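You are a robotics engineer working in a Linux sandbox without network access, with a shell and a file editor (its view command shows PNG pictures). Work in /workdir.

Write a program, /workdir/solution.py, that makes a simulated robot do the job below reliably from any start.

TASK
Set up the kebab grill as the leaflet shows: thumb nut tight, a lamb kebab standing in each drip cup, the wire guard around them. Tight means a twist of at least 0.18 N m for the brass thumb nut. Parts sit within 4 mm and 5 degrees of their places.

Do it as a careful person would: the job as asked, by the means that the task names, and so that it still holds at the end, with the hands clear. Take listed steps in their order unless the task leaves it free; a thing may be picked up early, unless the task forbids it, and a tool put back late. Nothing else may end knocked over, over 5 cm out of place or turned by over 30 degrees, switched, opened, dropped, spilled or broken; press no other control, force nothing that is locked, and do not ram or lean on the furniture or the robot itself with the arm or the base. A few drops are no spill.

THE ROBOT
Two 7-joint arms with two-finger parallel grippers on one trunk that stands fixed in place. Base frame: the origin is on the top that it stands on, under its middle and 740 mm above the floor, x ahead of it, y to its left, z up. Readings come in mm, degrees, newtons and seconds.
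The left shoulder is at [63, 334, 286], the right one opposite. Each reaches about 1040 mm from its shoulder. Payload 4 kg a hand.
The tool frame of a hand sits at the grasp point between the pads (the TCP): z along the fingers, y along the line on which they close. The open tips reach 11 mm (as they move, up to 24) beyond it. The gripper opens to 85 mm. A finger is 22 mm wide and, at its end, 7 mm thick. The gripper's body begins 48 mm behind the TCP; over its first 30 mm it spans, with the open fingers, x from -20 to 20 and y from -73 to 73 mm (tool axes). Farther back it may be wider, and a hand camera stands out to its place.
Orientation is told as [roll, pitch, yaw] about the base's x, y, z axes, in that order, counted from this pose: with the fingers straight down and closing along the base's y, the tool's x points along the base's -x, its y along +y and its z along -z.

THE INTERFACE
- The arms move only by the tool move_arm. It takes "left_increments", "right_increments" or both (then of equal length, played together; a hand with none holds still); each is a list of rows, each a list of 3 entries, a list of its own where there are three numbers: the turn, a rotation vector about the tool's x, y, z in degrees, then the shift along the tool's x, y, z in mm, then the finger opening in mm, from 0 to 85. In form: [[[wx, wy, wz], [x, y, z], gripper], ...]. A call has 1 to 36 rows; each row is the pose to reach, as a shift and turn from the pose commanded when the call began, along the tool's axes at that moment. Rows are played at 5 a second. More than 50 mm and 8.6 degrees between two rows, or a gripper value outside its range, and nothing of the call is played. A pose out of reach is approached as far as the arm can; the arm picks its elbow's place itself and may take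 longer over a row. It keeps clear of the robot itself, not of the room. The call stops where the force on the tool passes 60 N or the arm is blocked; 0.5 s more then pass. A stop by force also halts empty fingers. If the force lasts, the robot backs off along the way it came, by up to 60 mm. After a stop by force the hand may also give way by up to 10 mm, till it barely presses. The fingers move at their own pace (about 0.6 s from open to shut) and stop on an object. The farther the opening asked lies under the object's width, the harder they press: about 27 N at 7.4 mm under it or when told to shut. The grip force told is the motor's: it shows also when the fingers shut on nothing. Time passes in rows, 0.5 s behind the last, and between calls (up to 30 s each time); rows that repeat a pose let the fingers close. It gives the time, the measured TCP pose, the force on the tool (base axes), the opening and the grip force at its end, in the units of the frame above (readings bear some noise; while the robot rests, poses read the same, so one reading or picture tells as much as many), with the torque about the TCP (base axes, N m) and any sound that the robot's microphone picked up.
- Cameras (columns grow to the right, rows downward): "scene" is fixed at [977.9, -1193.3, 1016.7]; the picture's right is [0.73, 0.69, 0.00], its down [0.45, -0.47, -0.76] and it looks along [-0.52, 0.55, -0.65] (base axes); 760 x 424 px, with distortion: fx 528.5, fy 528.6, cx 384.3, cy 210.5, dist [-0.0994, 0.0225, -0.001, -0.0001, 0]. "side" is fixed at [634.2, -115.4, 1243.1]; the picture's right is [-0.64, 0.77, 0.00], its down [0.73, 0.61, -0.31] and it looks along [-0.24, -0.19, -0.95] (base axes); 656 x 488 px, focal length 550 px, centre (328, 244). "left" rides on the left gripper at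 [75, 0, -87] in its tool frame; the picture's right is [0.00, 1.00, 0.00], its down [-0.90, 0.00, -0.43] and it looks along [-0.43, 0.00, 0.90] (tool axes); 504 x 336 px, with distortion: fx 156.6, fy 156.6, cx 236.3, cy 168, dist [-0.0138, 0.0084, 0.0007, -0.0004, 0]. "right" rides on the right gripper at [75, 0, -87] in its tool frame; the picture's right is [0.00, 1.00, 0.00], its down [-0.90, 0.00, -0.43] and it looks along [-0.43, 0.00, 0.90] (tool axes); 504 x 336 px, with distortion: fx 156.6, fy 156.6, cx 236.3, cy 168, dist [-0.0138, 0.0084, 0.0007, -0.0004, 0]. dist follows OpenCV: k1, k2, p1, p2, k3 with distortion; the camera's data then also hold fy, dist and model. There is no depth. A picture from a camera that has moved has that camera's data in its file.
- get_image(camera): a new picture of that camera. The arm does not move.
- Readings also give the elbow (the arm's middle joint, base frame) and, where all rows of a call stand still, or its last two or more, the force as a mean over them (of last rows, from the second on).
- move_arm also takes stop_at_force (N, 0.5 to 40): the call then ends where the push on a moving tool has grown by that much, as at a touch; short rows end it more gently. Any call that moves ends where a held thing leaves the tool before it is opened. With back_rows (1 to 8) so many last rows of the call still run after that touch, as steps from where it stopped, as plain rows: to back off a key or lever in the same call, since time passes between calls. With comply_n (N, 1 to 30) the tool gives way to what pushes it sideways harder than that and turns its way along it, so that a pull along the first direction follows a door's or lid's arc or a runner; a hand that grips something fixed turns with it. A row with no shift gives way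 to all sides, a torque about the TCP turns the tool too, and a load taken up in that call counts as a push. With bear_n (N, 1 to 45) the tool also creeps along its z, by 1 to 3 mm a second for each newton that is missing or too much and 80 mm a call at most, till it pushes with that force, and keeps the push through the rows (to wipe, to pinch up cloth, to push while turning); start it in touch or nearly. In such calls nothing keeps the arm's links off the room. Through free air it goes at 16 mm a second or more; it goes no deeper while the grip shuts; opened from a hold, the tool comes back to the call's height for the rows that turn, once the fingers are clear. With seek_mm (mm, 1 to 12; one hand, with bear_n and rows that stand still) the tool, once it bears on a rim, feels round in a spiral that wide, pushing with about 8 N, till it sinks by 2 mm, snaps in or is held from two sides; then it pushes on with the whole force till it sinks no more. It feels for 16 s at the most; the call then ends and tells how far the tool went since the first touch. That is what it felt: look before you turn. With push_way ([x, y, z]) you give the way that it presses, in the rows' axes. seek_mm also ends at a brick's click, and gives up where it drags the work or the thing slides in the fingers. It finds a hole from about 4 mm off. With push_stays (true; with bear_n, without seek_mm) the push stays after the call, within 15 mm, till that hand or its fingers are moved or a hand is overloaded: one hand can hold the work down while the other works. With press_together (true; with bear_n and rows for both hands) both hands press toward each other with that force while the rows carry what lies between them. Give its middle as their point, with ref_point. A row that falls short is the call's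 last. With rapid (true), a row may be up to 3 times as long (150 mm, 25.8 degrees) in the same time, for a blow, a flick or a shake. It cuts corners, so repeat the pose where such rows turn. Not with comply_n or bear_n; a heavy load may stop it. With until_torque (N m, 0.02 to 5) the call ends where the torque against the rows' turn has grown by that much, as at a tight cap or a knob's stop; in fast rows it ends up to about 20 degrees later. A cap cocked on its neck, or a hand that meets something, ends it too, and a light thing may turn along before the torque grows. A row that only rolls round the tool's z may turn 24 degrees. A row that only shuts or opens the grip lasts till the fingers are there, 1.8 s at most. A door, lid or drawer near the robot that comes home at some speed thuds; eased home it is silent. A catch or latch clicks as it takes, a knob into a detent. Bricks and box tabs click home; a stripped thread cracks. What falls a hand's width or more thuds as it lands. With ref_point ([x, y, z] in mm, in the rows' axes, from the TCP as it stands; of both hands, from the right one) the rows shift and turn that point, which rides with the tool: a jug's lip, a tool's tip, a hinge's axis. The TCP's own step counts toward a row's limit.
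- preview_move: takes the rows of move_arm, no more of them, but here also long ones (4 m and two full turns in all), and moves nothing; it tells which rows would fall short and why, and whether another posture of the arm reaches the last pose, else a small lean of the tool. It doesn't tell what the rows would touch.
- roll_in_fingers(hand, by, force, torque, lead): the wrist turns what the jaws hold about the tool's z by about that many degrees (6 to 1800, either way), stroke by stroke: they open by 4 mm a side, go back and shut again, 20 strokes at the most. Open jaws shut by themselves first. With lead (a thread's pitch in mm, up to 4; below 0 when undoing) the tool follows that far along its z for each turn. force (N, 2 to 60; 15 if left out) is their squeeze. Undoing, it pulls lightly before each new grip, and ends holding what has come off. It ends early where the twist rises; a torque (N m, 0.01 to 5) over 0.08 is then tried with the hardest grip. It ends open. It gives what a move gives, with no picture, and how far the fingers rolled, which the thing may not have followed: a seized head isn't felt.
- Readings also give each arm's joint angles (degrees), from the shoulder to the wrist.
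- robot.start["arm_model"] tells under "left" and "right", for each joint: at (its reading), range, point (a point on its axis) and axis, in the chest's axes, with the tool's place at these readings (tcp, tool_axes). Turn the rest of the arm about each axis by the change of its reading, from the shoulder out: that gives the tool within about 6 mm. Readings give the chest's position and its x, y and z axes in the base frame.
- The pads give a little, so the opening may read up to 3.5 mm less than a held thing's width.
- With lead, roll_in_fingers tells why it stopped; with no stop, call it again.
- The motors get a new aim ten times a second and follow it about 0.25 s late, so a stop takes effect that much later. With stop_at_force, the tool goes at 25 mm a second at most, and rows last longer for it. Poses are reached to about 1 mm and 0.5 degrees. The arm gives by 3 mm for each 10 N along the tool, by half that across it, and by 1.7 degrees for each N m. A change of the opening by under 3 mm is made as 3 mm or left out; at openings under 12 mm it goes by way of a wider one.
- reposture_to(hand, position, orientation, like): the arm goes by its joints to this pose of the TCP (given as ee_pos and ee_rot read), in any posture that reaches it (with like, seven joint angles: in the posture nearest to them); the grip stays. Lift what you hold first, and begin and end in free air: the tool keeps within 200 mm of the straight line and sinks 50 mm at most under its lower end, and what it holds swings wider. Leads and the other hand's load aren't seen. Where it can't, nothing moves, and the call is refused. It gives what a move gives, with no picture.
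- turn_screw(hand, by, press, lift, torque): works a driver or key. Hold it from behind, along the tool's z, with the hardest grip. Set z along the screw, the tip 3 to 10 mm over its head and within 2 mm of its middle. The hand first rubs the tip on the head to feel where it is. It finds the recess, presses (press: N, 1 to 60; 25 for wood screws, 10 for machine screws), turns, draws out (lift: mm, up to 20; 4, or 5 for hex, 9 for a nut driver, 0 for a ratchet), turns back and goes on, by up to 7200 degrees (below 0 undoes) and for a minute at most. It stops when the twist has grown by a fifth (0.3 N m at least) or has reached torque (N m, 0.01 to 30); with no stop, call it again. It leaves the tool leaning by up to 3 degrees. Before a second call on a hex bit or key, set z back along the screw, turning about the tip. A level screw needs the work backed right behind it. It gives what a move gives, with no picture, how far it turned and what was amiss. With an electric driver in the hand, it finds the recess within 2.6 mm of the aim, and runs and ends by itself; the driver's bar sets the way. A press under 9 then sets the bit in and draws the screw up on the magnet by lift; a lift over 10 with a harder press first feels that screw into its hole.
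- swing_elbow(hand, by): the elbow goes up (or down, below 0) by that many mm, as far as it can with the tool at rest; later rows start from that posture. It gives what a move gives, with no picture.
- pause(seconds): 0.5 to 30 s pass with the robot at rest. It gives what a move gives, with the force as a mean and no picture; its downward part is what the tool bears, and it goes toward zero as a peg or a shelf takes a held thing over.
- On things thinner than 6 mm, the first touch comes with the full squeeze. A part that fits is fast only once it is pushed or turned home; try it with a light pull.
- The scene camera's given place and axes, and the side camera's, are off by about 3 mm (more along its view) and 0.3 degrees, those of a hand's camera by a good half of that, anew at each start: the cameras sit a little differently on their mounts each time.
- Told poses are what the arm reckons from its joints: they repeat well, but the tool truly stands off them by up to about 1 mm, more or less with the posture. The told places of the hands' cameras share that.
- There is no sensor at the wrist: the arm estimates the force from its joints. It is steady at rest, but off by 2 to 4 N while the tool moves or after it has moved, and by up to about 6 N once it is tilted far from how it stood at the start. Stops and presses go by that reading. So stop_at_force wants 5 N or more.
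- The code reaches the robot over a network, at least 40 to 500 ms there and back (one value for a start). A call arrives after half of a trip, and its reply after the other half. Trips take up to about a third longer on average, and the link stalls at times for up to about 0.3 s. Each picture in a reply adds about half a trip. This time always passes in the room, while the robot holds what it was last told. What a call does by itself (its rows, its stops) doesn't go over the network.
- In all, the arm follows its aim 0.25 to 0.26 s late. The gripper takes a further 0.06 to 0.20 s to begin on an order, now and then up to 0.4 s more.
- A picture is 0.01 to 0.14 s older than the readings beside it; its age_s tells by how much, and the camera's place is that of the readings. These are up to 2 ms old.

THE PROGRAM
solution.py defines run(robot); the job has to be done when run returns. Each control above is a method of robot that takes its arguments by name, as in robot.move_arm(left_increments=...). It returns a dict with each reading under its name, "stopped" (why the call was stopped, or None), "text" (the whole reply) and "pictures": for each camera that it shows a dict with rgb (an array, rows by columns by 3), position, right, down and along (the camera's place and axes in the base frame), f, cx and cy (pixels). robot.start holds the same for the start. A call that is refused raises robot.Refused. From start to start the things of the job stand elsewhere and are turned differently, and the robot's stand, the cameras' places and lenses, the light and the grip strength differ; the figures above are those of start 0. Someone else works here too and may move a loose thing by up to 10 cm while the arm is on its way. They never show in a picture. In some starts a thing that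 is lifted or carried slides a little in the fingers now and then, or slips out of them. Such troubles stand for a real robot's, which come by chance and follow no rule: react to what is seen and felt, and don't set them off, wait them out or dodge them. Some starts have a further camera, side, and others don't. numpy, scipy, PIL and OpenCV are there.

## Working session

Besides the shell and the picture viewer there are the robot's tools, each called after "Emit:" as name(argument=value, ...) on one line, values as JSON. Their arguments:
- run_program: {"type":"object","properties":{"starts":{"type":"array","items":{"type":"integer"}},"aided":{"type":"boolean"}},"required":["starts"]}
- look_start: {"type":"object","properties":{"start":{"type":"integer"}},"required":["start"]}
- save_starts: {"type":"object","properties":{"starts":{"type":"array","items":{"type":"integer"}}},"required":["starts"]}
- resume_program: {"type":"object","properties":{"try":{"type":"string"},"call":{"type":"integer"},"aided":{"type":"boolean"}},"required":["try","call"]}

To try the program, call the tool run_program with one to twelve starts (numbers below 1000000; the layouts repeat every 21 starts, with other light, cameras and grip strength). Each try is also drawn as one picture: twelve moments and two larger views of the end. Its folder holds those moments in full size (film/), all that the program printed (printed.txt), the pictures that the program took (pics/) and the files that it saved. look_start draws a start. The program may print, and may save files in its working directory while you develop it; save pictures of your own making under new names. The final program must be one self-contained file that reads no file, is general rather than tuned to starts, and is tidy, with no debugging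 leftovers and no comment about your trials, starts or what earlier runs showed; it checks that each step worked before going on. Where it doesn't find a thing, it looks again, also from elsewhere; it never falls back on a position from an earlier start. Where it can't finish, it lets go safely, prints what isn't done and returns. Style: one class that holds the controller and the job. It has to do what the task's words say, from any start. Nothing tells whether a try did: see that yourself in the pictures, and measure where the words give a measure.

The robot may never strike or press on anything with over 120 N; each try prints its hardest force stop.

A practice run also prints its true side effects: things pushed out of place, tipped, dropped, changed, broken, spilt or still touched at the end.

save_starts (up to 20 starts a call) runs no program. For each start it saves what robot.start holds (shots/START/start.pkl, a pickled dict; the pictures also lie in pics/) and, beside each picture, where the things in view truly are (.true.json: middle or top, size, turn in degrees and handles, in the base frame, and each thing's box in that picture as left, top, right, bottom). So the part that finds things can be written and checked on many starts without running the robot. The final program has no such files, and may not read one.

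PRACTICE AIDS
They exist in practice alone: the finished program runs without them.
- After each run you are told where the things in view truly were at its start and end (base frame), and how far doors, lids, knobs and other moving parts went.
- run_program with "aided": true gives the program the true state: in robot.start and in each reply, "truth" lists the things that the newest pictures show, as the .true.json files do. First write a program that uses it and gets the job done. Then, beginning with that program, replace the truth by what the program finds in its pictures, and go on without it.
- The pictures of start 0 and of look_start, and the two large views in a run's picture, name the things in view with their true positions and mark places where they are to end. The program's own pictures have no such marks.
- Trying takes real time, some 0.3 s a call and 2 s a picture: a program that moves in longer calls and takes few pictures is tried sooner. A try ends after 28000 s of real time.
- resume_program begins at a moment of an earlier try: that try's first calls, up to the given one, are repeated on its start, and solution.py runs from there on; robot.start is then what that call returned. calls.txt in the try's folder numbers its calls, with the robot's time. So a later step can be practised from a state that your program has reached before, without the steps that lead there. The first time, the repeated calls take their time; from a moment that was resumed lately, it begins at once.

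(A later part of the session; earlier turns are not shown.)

```bash
cd /workdir && wc -l dev/src/*.py && cat dev/src/0_head.py dev/src/1_motion.py
```

```text
   93 dev/src/0_head.py
  350 dev/src/1_motion.py
  109 dev/src/2_plan.py
  110 dev/src/3_vision.py
   99 dev/src/4_find.py
  250 dev/src/5_parts.py
  117 dev/src/6_scene.py
  338 dev/src/7_job.py
 1466 total
"""Set up the kebab grill as its leaflet shows.

Lengths are in mm and angles in degrees. Poses are 4x4 frames in the robot's base frame. A part's
frame has its origin in the middle of its foot and z along its axis.
"""
import contextlib
from types import SimpleNamespace as Item

import cv2
import numpy as np
from scipy import ndimage, optimize
from scipy.spatial.transform import Rotation

HANDS = ('left', 'right')
UP = np.array([0., 0., 1.])

# The robot.
UPPER_ARM, FOREARM, WRIST = 420.8, 314.4, 309.4
PAD_HALF, FINGER_LINK = 11., 57.15
CAMERA = np.array([75., 0., -87.])
HAND_BOXES = [((62, 98), (-24, 24), (-118, -83)), ((38, 62), (-15, 15), (-120, -105)),
              ((-56, -31), (-22, 22), (-125, -82)), ((55, 85), (-45, 45), (-190, -145))]
HAND_DRUMS = [(38, -100), (38, -120), (46, -142), (46, -175), (46, -210), (46, -250), (50, -300)]
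STAND = [(0., 0., 50., -1., 130.), (-60., 0., 40., -1., 130.), (-105., 0., 40., -1., 1500.)]

# The grill.
BASE_RADIUS, PLATE_Z, STUD_Z, GUARD_RADIUS = 107., 48., 204., 97.5
SEATS, SEAT_CIRCLE, SEAT_RADIUS, SEAT_Z = 7, 68., 18., 54.
BOARD_HALF, BOARD_Z, RACK_Z = np.array([124., 148.]), 10., 35.
SHIFT, LEAN = 2.5, 1.
NUT_Z, NUT_TORQUE = 196., .35

# Each kind of part as a stack of cylinders (radius, from, to).
SHAPES = {
    'ring': [(26., 0., 10.), (17., 10., 17.)],
    'tube': [(23., 0., 130.)],
    'cap': [(17.5, 0., 6.), (25., 6., 14.)],
    'nut': [(7.5, 0., 4.), (14.5, 4., 16.)],
    'cup': [(15., 0., 8.), (24., 8., 20.), (7., 20., 34.)],
    'kebab': [(2.25, 0., 36.), (13.5, 36., 141.), (6.3, 141., 180.)],
    'guard': [(100., 0., 148.)],
}
# What shows of each in a picture: rims (radius, height, weight; a weight under 0 marks a lower rim,
# of which the near half shows), a dark hole (height, radius in it, radius on its wall, weight) and
# straight sides (radius, from, to, weight).
MARKS = {
    'ring': Item(rims=[(26.2, 10., .4), (26.2, 0., -.1), (8.8, 17.3, .25), (17., 17.3, .1)], hole=(17., 6., 13., .2),
                 sides=None),
    'tube': Item(rims=[(23., 130., .35), (18.3, 130., .2), (23., 0., -.15)], hole=None, sides=(23., 5., 125., .5)),
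    'cap': Item(rims=[(25.2, 13.5, .55), (25.2, 6., -.1), (3., 14., .15)], hole=(14., 1., 7., .25), sides=None),
    'nut': Item(rims=[(14.5, 16., .55), (14.5, 4., -.1), (3., 16., .15)], hole=(16., 1., 7., .25), sides=None),
    'cup': Item(rims=[(23.7, 20.5, .6), (4., 33.7, .3)], hole=(33.7, 2., 5.7, .15), sides=None),
    'kebab': Item(rims=[(6., 180., .4)], hole=None, sides=(6.2, 146., 177., .6)),
    'guard': Item(rims=[(97.5, 148., .5), (97.5, 77., .25), (97.5, 16.5, .25)], hole=None, sides=None),
}
# How each is gripped: height of the pads' lowest corner over the foot, length of the contact above
# it, finger gap before the grip, width in the grip, opening asked (what may break is pressed less),
# and the tool's leans, the preferred one first.
GRIPS = {
    'ring': Item(low=2.5, length=8., gap=68., width=50., shut=43., tilts=(40, 44, -54, -58)),
    'tube': Item(low=98., length=30., gap=68., width=46., shut=38., tilts=(0, 15, -15, 30, -30)),
    'cap': Item(low=3.5, length=14., gap=68., width=50., shut=0., tilts=(0, 15, -15, 30, -30)),
    'nut': Item(low=4.5, length=12., gap=50., width=29., shut=0., tilts=(0, 15, -15, 30, -30)),
    'cup': Item(low=22., length=12., gap=32., width=13., shut=0., tilts=(22, 15, 30, 38, 46, 54, -30, -38)),
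    'kebab': Item(low=148., length=32., gap=34., width=12.5, shut=7., tilts=(15, 0, 25)),
    'guard': Item(low=133., length=15., gap=30., width=4.5, shut=0., tilts=(0,)),
}
# Where each goes: the height of its foot, and how far over that it is aimed, first can catch, and
# may seem to stand when it is home.
PLACES = {
    'ring': Item(z=48., drop=175., entry=130., slack=3.),
    'tube': Item(z=58., drop=168., entry=7., slack=4.),
    'cap': Item(z=182., drop=45., entry=22., slack=3.),
    'nut': Item(z=201., drop=30., entry=3., slack=3.),
    'cup': Item(z=48., drop=40., entry=6., slack=3.),
    'kebab': Item(z=58., drop=45., entry=24., slack=6.),
    'guard': Item(z=40., drop=222., entry=8., slack=7.5),
}


class KebabGrill:
    """The controller of the two arms and the job that they do."""

    def __init__(self, robot):
        self.robot, self.now = robot, robot.start
        self.shoulder = {hand: self.now['chest position'] + np.array([60., side, 0.])
                         for hand, side in zip(HANDS, (330., -330.))}
        self.aim = {hand: self.pose(hand) for hand in HANDS}
        self.gap, self.opening = dict.fromkeys(HANDS, 85.), dict.fromkeys(HANDS, 85.)
        self.load, self.mount, self.busy = dict.fromkeys(HANDS), {}, None
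        self.grill, self.front, self.area, self.board = None, 0., None, None
        self.parts, self.fixtures, self.cups = [], [], {}

    # ---------------------------------------------------------------- frames

    @staticmethod
    def frame(position=(0., 0., 0.), axes=np.eye(3)):
        position, axes = np.asarray(position, float), np.asarray(axes, float)
        out = np.zeros(np.broadcast_shapes(position.shape[:-1], axes.shape[:-2]) + (4, 4))
        out[..., :3, :3], out[..., :3, 3], out[..., 3, 3] = axes, position, 1.
        return out

    @staticmethod
    def shifted(pose, by):
        by = np.asarray(by, float)
        out = pose + np.zeros(by.shape[:-1] + (4, 4))
        out[..., :3, 3] += by
        return out

    @staticmethod
    def turn(vector):
        vector = np.asarray(vector, float)
        matrices = Rotation.from_rotvec(vector.reshape(-1, 3), degrees=True).as_matrix()
        return matrices.reshape(vector.shape[:-1] + (3, 3))

    @classmethod
    def spin(cls, angle):
        return cls.turn(np.multiply.outer(angle, UP))

    @staticmethod
    def swing(start, end):
        """The shortest turn from one direction to another, as a rotation vector."""
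        normal = np.cross(start, end)
        size = np.linalg.norm(normal, axis=-1, keepdims=True)
        angle = np.degrees(np.arctan2(size, np.sum(start * end, -1, keepdims=True)))
        return np.where(size > 1e-9, normal / np.maximum(size, 1e-9), [1., 0., 0.]) * angle

    @staticmethod
    def flat(angle):
        angle = np.radians(angle)
        return np.stack([np.cos(angle), np.sin(angle), np.zeros_like(angle)], -1)

    @staticmethod
    def bearing(vector):
        return np.degrees(np.arctan2(vector[..., 1], vector[..., 0]))

    @staticmethod
    def wrap(angle, period=360.):
        return (angle + period / 2) % period - period / 2

    @staticmethod
    def apply(pose, points):
        return points @ np.swapaxes(pose[..., :3, :3], -1, -2) + pose[..., None, :3, 3]

    @classmethod
    def facing(cls, heading, tilt=0.):
        """Tool axes with the camera toward `heading`; the wrist leans that way by `tilt`."""
        lean = cls.turn(np.multiply.outer(tilt, [0., -1., 0.]))
        return cls.spin(heading) @ np.diag([1., -1., -1.]) @ lean

    @classmethod
    def line(cls, start, end, step=45., turn=8.):
        """Poses on the straight way to `end`, without `start`."""
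        shift = end[:3, 3] - start[:3, 3]
        vector = Rotation.from_matrix(start[:3, :3].T @ end[:3, :3]).as_rotvec(degrees=True)
        count = int(np.ceil(max(np.linalg.norm(shift) / step, np.linalg.norm(vector) / turn, 1.)))
        share = np.arange(1, count + 1)[:, None] / count
        return cls.frame(start[:3, 3] + share * shift, start[:3, :3] @ cls.turn(share * vector))

    # ---------------------------------------------------------------- the arms

    def pose(self, hand):
        axes = Rotation.from_euler('xyz', self.now[hand + '_ee_rot'], degrees=True).as_matrix()
        return self.frame(self.now[hand + '_ee_pos'], axes @ np.diag([-1., 1., -1.]))

    def posture(self, hand, poses):
        """The elbow-up posture of tool poses, with `slack`, its least distance to a joint limit."""
        x, z = poses[..., :3, 0], poses[..., :3, 2]
        wrist = poses[..., :3, 3] - WRIST * z - self.shoulder[hand]
        span, radius = np.linalg.norm(wrist, axis=-1), np.hypot(wrist[..., 0], wrist[..., 1])
        azimuth = self.bearing(wrist)
        out = self.flat(azimuth)
        cosine = (span ** 2 + UPPER_ARM ** 2 - FOREARM ** 2) / (2 * span * UPPER_ARM)
        rise = np.arctan2(wrist[..., 2], radius) + np.arccos(np.clip(cosine, -1, 1))
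        elbow = UPPER_ARM * (np.cos(rise)[..., None] * out + np.sin(rise)[..., None] * UP)
        fore = (wrist - elbow) / np.linalg.norm(wrist - elbow, axis=-1, keepdims=True)
        normal, side = np.cross(fore, z), np.cross(UP, out)
        across = np.cross(z, normal)

        def angle(start, end, about):
            return np.degrees(np.arctan2(np.sum(np.cross(start, end) * about, -1), np.sum(start * end, -1)))

        bend = np.degrees(np.arccos(np.clip(np.sum(fore * z, -1), -1, 1)))
        twist, roll = angle(side, normal, fore), angle(across, x, z)
        slack = np.min([(span - 250) / 3, (724 - span) / 2, (radius - 110) / 3, bend - 14, 113 - bend,
                        115 - abs(twist), (150 - abs(roll)) / 2, (135 - abs(azimuth)) / 2], axis=0)
        mirror = np.sign(self.shoulder[hand][1])
        fold = np.degrees(rise - np.arctan2(fore[..., 2], np.sum(fore * out, -1)))
        joints = [-mirror * azimuth, 90 - np.degrees(rise), 0., fold, mirror * twist, bend, mirror * roll]
        return Item(slack=slack, roll=roll, joints=joints,
                    elbow=elbow + self.shoulder[hand], wrist=wrist + self.shoulder[hand])

    @staticmethod
    def tip_reach(opening):
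        """How far the finger tips stand beyond the TCP."""
        return np.sqrt(FINGER_LINK ** 2 - (opening / 2 - 6.) ** 2) - 33.2

    @classmethod
    def finger_boxes(cls, opening):
        """The fingers and their knuckles as boxes (x, y and z ranges) in the tool frame."""
        tip, half, wide = cls.tip_reach(opening), opening / 2, 61 + 12 * np.sqrt(opening / 85)
        finger = np.array([[(-11, 11), (half, half + 6.5), (tip - 7, tip)],
                           [(-11, 11), (half, half + 13.5), (tip - 42, tip - 7)],
                           [(-14, 14), (half + 3, half + 31), (tip - 62, tip - 46)]])
        return [*finger, *(finger * [[1], [-1], [1]]), np.array([(-20, 20), (-wide, wide), (-90, -48)])]

    @staticmethod
    def box_points(box, step):
        grid = np.stack(np.meshgrid(*[np.linspace(a, b, int(np.ceil(abs(b - a) / step)) + 1) for a, b in box],
                                    indexing='ij'), -1)
        inner = np.zeros(grid.shape[:3], bool)
        inner[1:-1, 1:-1, 1:-1] = True
        return grid[~inner]

    @classmethod
    def hand_points(cls, *openings):
        """Points on the outside of the gripper, its camera and the wrist, in the tool frame."""
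        boxes = [box for opening in openings for box in cls.finger_boxes(opening)[:-1]]
        boxes += [cls.finger_boxes(max(openings))[-1], *HAND_BOXES]
        drums = [radius * cls.flat(np.arange(0, 360, 22.5)) + z * UP for radius, z in HAND_DRUMS]
        return np.vstack([cls.box_points(box, 15.) for box in boxes] + drums)

    @classmethod
    def part_points(cls, kind):
        """Points on the outside of a part, in its own frame."""
        rings = []
        for radius, low, high in SHAPES[kind]:
            around = radius * cls.flat(np.linspace(0, 360, int(max(4, radius / 3)) + 2, endpoint=False))
            rings += [around + z * UP for z in np.linspace(low, high, int((high - low) / 40) + 2)]
        return np.vstack(rings)

    def body_points(self, hand):
        """The hand as it is now, with what it holds."""
        points, load = self.hand_points(self.gap[hand]), self.load[hand]
        if load is None:
            return points
        return np.vstack([points, self.apply(load.hold, self.part_points(load.kind))])

    @staticmethod
    def distance(points, posts):
        """For each group of points, the least distance to upright cylinders (x, y, radius, from, to)."""
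        low, high = points.min(axis=(0, 1)), points.max(axis=(0, 1))
        least = np.full(len(points), 60., np.float32)
        x, y, z = np.moveaxis(points.astype(np.float32), -1, 0).copy()
        for px, py, radius, bottom, top in np.asarray(posts, np.float32):
            reach = radius + 60
            if low[0] - reach < px < high[0] + reach and low[1] - reach < py < high[1] + reach and low[2] < top + 60:
                side = np.sqrt((x - px) ** 2 + (y - py) ** 2) - radius
                least = np.minimum(least, np.maximum(side, np.maximum(z - top, bottom - z)).min(axis=1))
        return least

    def fence(self, points):
        """How far points keep inside the work area; the room behind and beside it is unknown."""
        back, right, left = self.area
        x, y, z = np.moveaxis(points, -1, 0)
        over = np.minimum(60 + .45 * z, 180)
        low = np.minimum(x - back, np.minimum(y - right, left - y)) + over
        high = np.minimum(x - min(back - 180, -150), np.minimum(y - min(right - 180, -450), max(left + 180, 450) - y))
        return np.maximum(low, np.minimum(high, z - 320)).min(axis=-1)

    def clearance(self, hand, poses, points, posts):
        """How far the given tool points and the forearm stay from the posts and the fence, for each pose."""
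        arm, (back, right, left) = self.posture(hand, poses), self.area
        fore = arm.wrist[:, None] + np.linspace(0, 1, 5)[:, None] * (arm.elbow - arm.wrist)[:, None]
        thick = np.array(posts) + [0, 0, 48, -48, 48]
        own = np.hypot(*(thick[:, :2] - self.shoulder[hand][:2]).T) < 1
        points, (x, y, _) = self.apply(poses, points), arm.elbow.T
        return np.min([self.distance(points, posts), self.distance(fore, thick[~own]), self.fence(points), self.fence(fore) - 45,
                       x - max(back - 240, -130), y - min(right - 80, -385), max(left + 80, 385) - y], axis=0)

    def rest_pose(self, hand):
        """Where a hand waits: high, and well to its own side of the grill."""
        side = np.sign(self.shoulder[hand][1])
        aside = (self.grill[1] - self.shoulder[hand][1]) * side + 500 if self.grill is not None else 0.
        azimuth = side * np.clip(np.degrees(np.arcsin(np.clip(aside / 400, -1, 1))), -20, 70)
        return self.frame(self.shoulder[hand] * [1, 1, 0] + 400 * self.flat(azimuth) + 410 * UP, self.facing(azimuth))

    def robot_posts(self, hand, moving=False):
        """The robot's stand and the other arm as posts; the other arm at rest, unless `hand` is moving now."""
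        other = HANDS[hand == 'left']
        pose = self.aim[other] if moving else self.rest_pose(other)
        arm = self.posture(other, pose)
        joints = [self.shoulder[other], arm.elbow, arm.wrist, pose[:3, 3] - 60 * pose[:3, 2]]
        posts = [(*self.shoulder[side][:2], 62., -1., 350.) for side in HANDS] + STAND
        for start, end, radius in zip(joints, joints[1:], (70., 70., 100.)):
            posts += [(x, y, radius, z - 70, z + 70) for x, y, z in np.linspace(start, end, 5)]
        return posts

    def polar(self, hand, pose):
        """A tool pose as azimuth, radius and height about the arm's column, two leans and a spin."""
        offset = pose[:3, 3] - self.shoulder[hand]
        azimuth = self.bearing(offset)
        axes = self.spin(-azimuth) @ pose[:3, :3]
        lean = self.swing(-UP, axes[:, 2])
        roll = self.posture(hand, pose).roll
        spin = self.wrap(self.bearing(self.turn(-lean) @ axes[:, 0]) + roll) - roll
        return np.array([azimuth, np.hypot(*offset[:2]), pose[2, 3], lean[0], lean[1], spin])

    def sweep(self, hand, knots):
        """Tool poses, one a row, through knots given as by `polar`."""
        pieces = []
        for start, end in zip(knots, knots[1:]):
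            change = end - start
            length = np.linalg.norm([np.radians(change[0]) * max(start[1], end[1]), change[1], change[2]])
            angle = abs(change[0] + change[5]) + np.hypot(*change[3:5]) + abs(change[0]) * np.sin(
                np.radians(max(np.hypot(*start[3:5]), np.hypot(*end[3:5]))))
            count = int(np.ceil(max(length / 44, angle / 8.2) - 1e-3))
            pieces.append(start + np.arange(1, count + 1)[:, None] / max(count, 1) * change)
        way = np.vstack(pieces + [knots[-1]])
        position = self.shoulder[hand] * [1, 1, 0] + way[:, 1:2] * self.flat(way[:, 0]) + way[:, 2:3] * UP
        lean = self.turn(np.c_[way[:, 3:5], np.zeros(len(way))])
        return self.frame(position, self.spin(way[:, 0]) @ lean @ self.facing(way[:, 5]))

    def route(self, hand, goal):
        """The shortest of a family of ways to `goal` that keeps within reach and clear of everything."""
        start = self.aim[hand]
        first, last = self.polar(hand, start), self.polar(hand, goal)
        points, posts = self.body_points(hand), self.posts(hand, moving=True)
        ends = np.array([start, goal])
        slack = min(0., self.posture(hand, ends).slack.min() - 3)
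        room = np.minimum(self.clearance(hand, ends, points, posts) - 2, 22.)

        def raised(knot, height, radius=None):
            knot = knot.copy()
            knot[2] = max(knot[2], height)
            if radius:
                knot[1], knot[3:5] = radius, 0.
            return knot

        ways = []
        for height in (0., 160., 240., 290., 350., 420., 480.):
            for rise in (1., .5, 0.):
                for sink in (1., .5, 0.):
                    up = raised(first, first[2] + rise * (height - first[2]))
                    down = raised(last, last[2] + sink * (height - last[2]))
                    middles = [[], [raised((first + last) / 2, height)]]
                    for radius in (380., 500.):
                        middles += [[raised((first + last) / 2, height, radius)],
                                    [raised(first, height, radius), raised(last, height, radius)]]
                    ways += [np.array([first, up, *middle, down, last]) for middle in middles]
        weights = np.array([7., 1., 1., 5., 5., 3.])
        ways = {tuple(np.round(way, 1).ravel()): way for way in ways}.values()
        for knots in sorted(ways, key=lambda way: np.linalg.norm(np.diff(way, axis=0) * weights, axis=1).sum()):
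            poses = self.sweep(hand, knots)
            if self.posture(hand, poses).slack.min() < slack:
                continue
            away = np.linalg.norm(poses[:, None, :3, 3] - ends[:, :3, 3], axis=-1)
            needed = np.minimum((room + np.maximum(away - 150, 0) / 5).min(axis=1), 22.)
            low = self.apply(poses, points)[..., 2].min(axis=1)
            if low.min() >= min(low[0], low[-1], 40.) - 1 and np.all(self.clearance(hand, poses, points, posts) >= needed):
                return poses
        return None

    def play(self, hand, poses, **options):
        """Send tool poses as rows. Returns whether the arm was stopped or fell short."""
        for first in range(0, len(poses), 20):
            rows = poses[first:first + 20]
            steps = np.linalg.inv(self.aim[hand]) @ rows
            turns = Rotation.from_matrix(steps[:, :3, :3]).as_rotvec(degrees=True)
            increments = [[turn.tolist(), step[:3, 3].tolist(), float(self.opening[hand])]
                          for turn, step in zip(turns, steps)]
            self.now = self.robot.move_arm(**{hand + '_increments': increments}, **options)
            reached = self.pose(hand)
            error = np.linalg.inv(rows[-1]) @ reached
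            short = np.linalg.norm(error[:3, 3]) > 8 or Rotation.from_matrix(error[:3, :3]).magnitude() > .07
            if self.now['stopped'] or short:
                self.aim[hand] = reached
                return True
            self.aim[hand] = rows[-1]
        return False

    def move(self, hand, goal, step=45., **options):
        return self.play(hand, self.line(self.aim[hand], goal, step), **options)

    def fingers(self, hand, opening):
        """Open or shut the fingers and return the gap between them."""
        self.opening[hand] = opening
        self.play(hand, np.array([self.aim[hand]] * 3))
        self.gap[hand] = float(np.clip(self.now[hand + '_opening'], 0, 85))
        return self.now[hand + '_opening']

    def settle(self, hand, goal, within=.35, tries=3):
        """Trim the tool's measured pose, or that of its load's foot, toward `goal`."""
        hold = self.load[hand].hold if self.load[hand] else np.eye(4)
        for _ in range(tries):
            error = ((goal - self.pose(hand)) @ hold)[:3, 3]
            if np.hypot(*error[:2]) < within:
                return
            self.move(hand, self.shifted(self.aim[hand], error))

    def raise_elbow(self, hand):
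        """The elbow wanders as the arm moves; bring it back on top."""
        top = self.posture(hand, self.aim[hand]).elbow
        if np.linalg.norm(top - self.now[hand + '_elbow']) > 80:
            self.now = self.robot.swing_elbow(hand=hand, by=float(top[2] - self.now[hand + '_elbow'][2] + 20))

    def unwind(self, hand):
        """Rise, and get into the elbow-up posture that the planning counts on."""
        height = 470. if self.load[hand] else 390.
        self.move(hand, self.shifted(self.aim[hand], max(height - self.aim[hand][2, 3], 0.) * UP))
        if np.abs(np.subtract(self.now[hand + '_joint angles'], self.posture(hand, self.aim[hand]).joints)).max() > 75:
            azimuth, radius = self.polar(hand, self.aim[hand])[:2]
            position = self.shoulder[hand] * [1, 1, 0] + np.clip(radius, 350, 450) * self.flat(azimuth) + (height + 20) * UP
            goal = self.frame(position, self.facing(azimuth))
            self.now = self.robot.reposture_to(
                hand=hand, position=position.tolist(), orientation=[0., 0., float(self.wrap(azimuth + 180))],
                like=[float(angle) for angle in self.posture(hand, goal).joints])
            self.aim[hand] = self.pose(hand)

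    def rest(self, hand):
        goal = self.rest_pose(hand)
        return np.linalg.norm(self.aim[hand][:3, 3] - goal[:3, 3]) < 30 or self.follow(hand, goal)

    def travel(self, hand, goal):
        """Bring the other hand to rest and this one to `goal`. False if there is no clear way."""
        other = HANDS[hand == 'left']
        if not self.rest(other):
            self.rest(hand)
            self.rest(other)
        self.busy = hand
        return self.follow(hand, goal)

    def follow(self, hand, goal):
        for _ in range(2):
            poses = self.route(hand, goal)
            if poses is None:
                return False
            for piece in np.array_split(poses, -(-len(poses) // 16)):
                if self.play(hand, piece):
                    break
                self.raise_elbow(hand)
            else:
                return True
            if self.now['stopped']:
                raise RuntimeError(f"the {hand} hand was stopped on its way ({self.now['stopped']})")
            self.unwind(hand)
        return False

    def rise(self, hand, least):
        """Go straight up by `least`, and on till the hand and its load are clear of what stands about."""
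        poses = self.shifted(self.aim[hand], np.arange(least, 260., 10.)[:, None] * UP)
        room = self.clearance(hand, poses, self.body_points(hand), self.posts(hand, moving=True))
        return self.move(hand, poses[np.argmax(room > min(room.max() - 1, 8.))], 18.)
```

```bash
cd /workdir && cat dev/src/2_plan.py dev/src/3_vision.py
```

```text
    # ---------------------------------------------------------------- planning grips

    def part_posts(self, part):
        foot, axis = part.pose[:3, 3], part.pose[:3, 2]
        lean = np.hypot(*axis[:2])
        posts = []
        for radius, low, high in SHAPES[part.kind]:
            count = int(lean * (high - low) / 10) + 1
            for along in low + (np.arange(count) + .5) * (high - low) / count:
                x, y, z = foot + along * axis
                half = (high - low) / count / 2
                posts.append((x, y, radius + half * lean / 2, -1., z + half * abs(axis[2]) + radius * lean))
        if part.kind == 'guard':
            posts += [(*(foot + side * 104 * part.pose[:3, 0])[:2], 19., -1., foot[2] + 148) for side in (-1, 1)]
        return posts

    def posts(self, hand, skip=None, moving=False):
        """Everything that stands about, as upright cylinders (x, y, radius, from, to)."""
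        posts = self.robot_posts(hand, moving) + self.fixtures
        if self.grill is not None:
            x, y = self.grill[:2]
            posts += [(x, y, BASE_RADIUS, -1., PLATE_Z - 6), (x, y, 8.5, -1., 178.), (x, y, 3., -1., STUD_Z)]
            posts += [(*seat[:2], 21., -1., SEAT_Z) for seat in self.seats(self.grill, self.front)]
        for part in self.parts:
            if part is not skip and not any(part is load for load in self.load.values()):
                posts += self.part_posts(part)
        return posts

    @classmethod
    def seats(cls, grill, front):
        return grill[..., None, :] + SEAT_CIRCLE * cls.flat(np.add.outer(front, np.arange(SEATS) * 360 / SEATS))

    def floor(self, points, grow=0.):
        """The height of the top, or of the board on it, under the given points."""
        if self.board is None:
            return np.zeros(points.shape[:-1])
        local = (points - self.board.middle) @ self.spin(self.board.yaw)
        return np.where(np.all(abs(local[..., :2]) < BOARD_HALF + grow, -1), BOARD_Z, 0.)

    def grip_frame(self, kind, tilt, rise=0.):
        """The tool in a part's frame, the camera toward x, leaning by `tilt`."""
        grip, angle = GRIPS[kind], np.radians(max(abs(tilt), .01))
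        middle, slope = (grip.length - rise) / 2, np.tan(angle)
        corner = -(max(-middle / slope, middle * slope - 2 * PAD_HALF / np.cos(angle)) + middle * slope) / 2
        tip = [np.copysign(1, tilt) * (corner - PAD_HALF * np.cos(angle)), 0., grip.low + rise + PAD_HALF * np.sin(angle)]
        axes = self.facing(0., tilt)
        return self.frame(tip - self.tip_reach(grip.width) * axes[:, 2], axes)

    def around(self, pose, local, step=10.):
        """A frame given in a round part's frame, turned to all sides about the part's axis."""
        return pose @ self.frame(axes=self.spin(np.arange(0., 360., step))) @ local

    def rate(self, hand, poses, lifts, points, posts):
        """How well the tool can come straight down to each pose; under 0 it can't."""
        way = self.shifted(poses[:, None], np.multiply.outer(lifts, UP))
        slack = self.posture(hand, way).slack.min(axis=1)
        score = np.where(slack < 0, slack - 50, slack)
        good = np.flatnonzero(slack >= 0)
        if len(good):
            room = self.clearance(hand, way[good].reshape(-1, 4, 4), points, posts).reshape(len(good), -1).min(axis=1)
            low = self.apply(poses[good], points)
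            room = np.where((low[..., 2] - self.floor(low, 3.)).min(axis=1) < 1., -5., room)
            score[good] = np.minimum(np.minimum(slack[good], 12.), room - 2) + .05 * (
                np.minimum(slack[good], 30.) + np.minimum(room, 30.)) * (room > 2)
        return score

    def best_pick(self, hand, part, poses):
        grip = GRIPS[part.kind]
        score = self.rate(hand, poses, [0., 20., 45., 75.], self.hand_points(grip.gap, grip.width), self.posts(hand, part))
        score -= 8 * abs(poses[:, 2, 1]) * (score > 8)
        return score.max(), poses[score.argmax()]

    def best_put(self, hand, part, goal, poses):
        grip, posts = GRIPS[part.kind], np.array(self.posts(hand, part))
        under = (np.hypot(*(posts[:, :2] - goal.pose[:2, 3]).T) < 5) & (posts[:, 2] > 15) & (part.kind != 'guard')
        posts[under, 4] = np.minimum(posts[under, 4], goal.pose[2, 3] - 12)
        score = self.rate(hand, poses, np.linspace(0., goal.drop, 4), self.hand_points(grip.width + 12, grip.width), posts)
        return score.max(), poses[score.argmax()]

    def grips(self, part, goal):
        """The ways to hold a part: a cost, the tool poses to pick from and those to put down with."""
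        if part.kind == 'guard':
            for tabs in (self.front + 90, self.front - 90):
                for angle in self.front + (np.arange(SEATS) + .5) * 360 / SEATS - tabs:
                    for side in (-90, 90) if abs(self.wrap(angle, 180.)) > 25 else ():
                        local = self.frame(GUARD_RADIUS * self.flat(angle) + 156.5 * UP, self.facing(angle + side))
                        yield 0., part.pose @ local[None], self.frame(goal.pose[:3, 3], self.spin(tabs)) @ local[None]
            return
        lying = part.pose[2, 2] < .5
        tilts = (45, -45, 55, -55, 65, -65) if lying else GRIPS[part.kind].tilts
        for tilt in tilts:
            for rise in (12.,) if lying else (0., 2.5):
                local = self.grip_frame(part.kind, tilt, rise)
                cost = .08 * abs(abs(tilt) - abs(tilts[0])) + rise * (not lying) + (tilt < 0)
                yield cost, self.around(part.pose, local), self.around(goal.pose, local)

    def plan(self, part, goal, hands=HANDS):
        """The best hand and two tool poses that take `part` to `goal`, or None."""
        best = None
        for cost, picks, puts in self.grips(part, goal):
            for hand in hands if best is None or best.score < 15 - cost else ():
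                take, pick = self.best_pick(hand, part, picks)
                if take >= 0:
                    leave, put = self.best_put(hand, part, goal, puts)
                    score = min(take, leave) + .1 * max(take, leave) - cost
                    if leave >= 0 and (best is None or score > best.score):
                        best = Item(score=score, hand=hand, pick=pick, put=put)
        return best

    # ---------------------------------------------------------------- pictures

    def view_of(self, picture, camera):
        """A picture with its lens, its place and, for a hand's camera, the tool's pose."""
        axes = np.array([picture['right'], picture['down'], picture['along']], float).T
        left, _, right = np.linalg.svd(axes)
        view = Item(camera=camera, rgb=np.asarray(picture['rgb'], np.float32),
                    told=self.frame(picture['position'], left @ right),
                    focal=np.array([picture['f'], picture.get('fy', picture['f'])]),
                    centre=np.array([picture['cx'], picture['cy']]) - .5,
                    dist=np.array(picture.get('dist', [0.] * 5), float))
        view.pose = view.told @ self.mount.get(camera, np.eye(4))
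        if camera in HANDS:
            view.tool, view.gap = self.pose(camera), self.now[camera + '_opening']
        return view

    @staticmethod
    def lens(view, local):
        """Pixels of points given in the camera's frame; those out of its field land far outside."""
        depth = np.maximum(local[..., 2], 1e-3)
        x, y = np.clip(local[..., 0] / depth, -2.5, 2.5), np.clip(local[..., 1] / depth, -2.5, 2.5)
        k1, k2, p1, p2, k3 = view.dist
        square = x * x + y * y
        scale = 1 + square * (k1 + square * (k2 + square * k3))
        bent = np.stack([x * scale + 2 * p1 * x * y + p2 * (square + 2 * x * x),
                         y * scale + 2 * p2 * x * y + p1 * (square + 2 * y * y)], -1)
        field = 1.3 * np.sum((np.array(view.rgb.shape[1::-1]) / 2 / view.focal) ** 2)
        return np.where((square < field)[..., None], bent * view.focal + view.centre, -99.)

    @classmethod
    def project(cls, view, points):
        return cls.lens(view, (points - view.pose[:3, 3]) @ view.pose[:3, :3])

    @staticmethod
    def on_level(view, pixels, height):
        """Where the rays of the pixels meet a level plane."""
        matrix = np.diag([*view.focal, 1.])
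        matrix[:2, 2] = view.centre
        plain = cv2.undistortPoints(np.asarray(pixels, float).reshape(-1, 1, 2), matrix, view.dist)[:, 0]
        rays = np.c_[plain, np.ones(len(plain))] @ view.pose[:3, :3].T
        return view.pose[:3, 3] + rays * (height - view.pose[2, 3]) / np.minimum(rays[:, 2:], -1e-3)

    @staticmethod
    def sample(image, pixels):
        """The image between its pixels; 0 outside."""
        spots = pixels.reshape(-1, 2).astype(np.float32)
        grid = np.zeros((-(-len(spots) // 512), 512, 2), np.float32)
        grid.reshape(-1, 2)[:len(spots)] = spots
        values = cv2.remap(image, grid, None, cv2.INTER_LINEAR)
        return values.reshape((-1,) + image.shape[2:])[:len(spots)].reshape(pixels.shape[:-1] + image.shape[2:])

    @staticmethod
    def blur(image, sigma):
        return cv2.GaussianBlur(image, (0, 0), sigma)

    @staticmethod
    def climb(score, start, spread, rounds=14, count=120):
        """Maximise a function of many trial vectors at once by narrowing random trials."""
        chance = np.random.default_rng(0)
        middle, spread = np.array(start, float), np.diag(np.square(np.array(spread, float)))
        best, top = middle, -np.inf
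        for _ in range(rounds):
            trials = chance.multivariate_normal(middle, spread, count, method='eigh')
            trials[0], trials[1] = middle, best
            values = score(trials)
            elite = trials[np.argsort(values)[-count // 8:]]
            best, top = elite[-1], values.max()
            spread = .3 * spread + .7 * (elite - middle).T @ (elite - middle) / len(elite)
            middle = elite.mean(axis=0)
        return best, top

    def snap(self, camera):
        return self.view_of(self.robot.get_image(camera=camera)['pictures'][camera], camera)

    def in_sight(self, view):
        """1 for the pixels that the fingers don't cover, else 0."""
        if not hasattr(view, 'sight'):
            view.sight = np.ones(view.rgb.shape[:2], np.float32)
            if view.camera in HANDS:
                for box in self.finger_boxes(np.clip(view.gap, 0, 85)):
                    pixels = self.project(view, self.apply(view.tool, self.box_points(box, 4.)))
                    pixels = pixels[pixels[:, 0] > -99].round().astype(np.int32)
                    cv2.fillConvexPoly(view.sight, cv2.convexHull(pixels), 0.)
            view.sight = cv2.erode(view.sight, np.ones((3, 3)), borderValue=0)
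        return view.sight

    def viewpoints(self, target, distance, hands, heading, slant):
        """Hands and poses from which their cameras look down on `target`, the best first."""
        headings, tilts, rays = (grid.ravel() for grid in np.meshgrid(
            np.arange(0., 360., 15.), [-25., -10., 5., 20., 35.], [0., 12., 22.]))
        axes = self.facing(headings, tilts)
        ray = (axes @ np.c_[-np.sin(np.radians(rays)), 0 * rays, np.cos(np.radians(rays))][..., None])[..., 0]
        poses = self.frame(target - distance * ray - axes @ CAMERA, axes)
        cost = .3 * abs(np.degrees(np.arccos(np.clip(-ray[:, 2], -1, 1))) - slant) + .1 * abs(rays - 12) + .03 * abs(tilts)
        if heading is not None:
            cost += .15 * abs(self.wrap(headings - heading, 180.))
        spots = []
        for hand in hands:
            score = self.rate(hand, self.shifted(poses, -15 * UP), [0.], self.body_points(hand), self.posts(hand))
            roll = abs(self.posture(hand, poses).roll - self.posture(hand, self.aim[hand]).roll)
            merit = score - cost - .015 * roll + 3 * (hand == self.busy)
            spots += [Item(merit=merit[index], hand=hand, pose=poses[index]) for index in np.flatnonzero(score > 0)]
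        return sorted(spots, key=lambda spot: -spot.merit)

    def look(self, target, distance, hands=HANDS, heading=None, slant=0.):
        """A list with a picture of `target` from a hand's camera; empty if no hand gets there."""
        for spot in self.viewpoints(target, distance, hands, heading, slant)[:20:4]:
            if self.travel(spot.hand, spot.pose):
                return [self.snap(spot.hand)]
        return []
```

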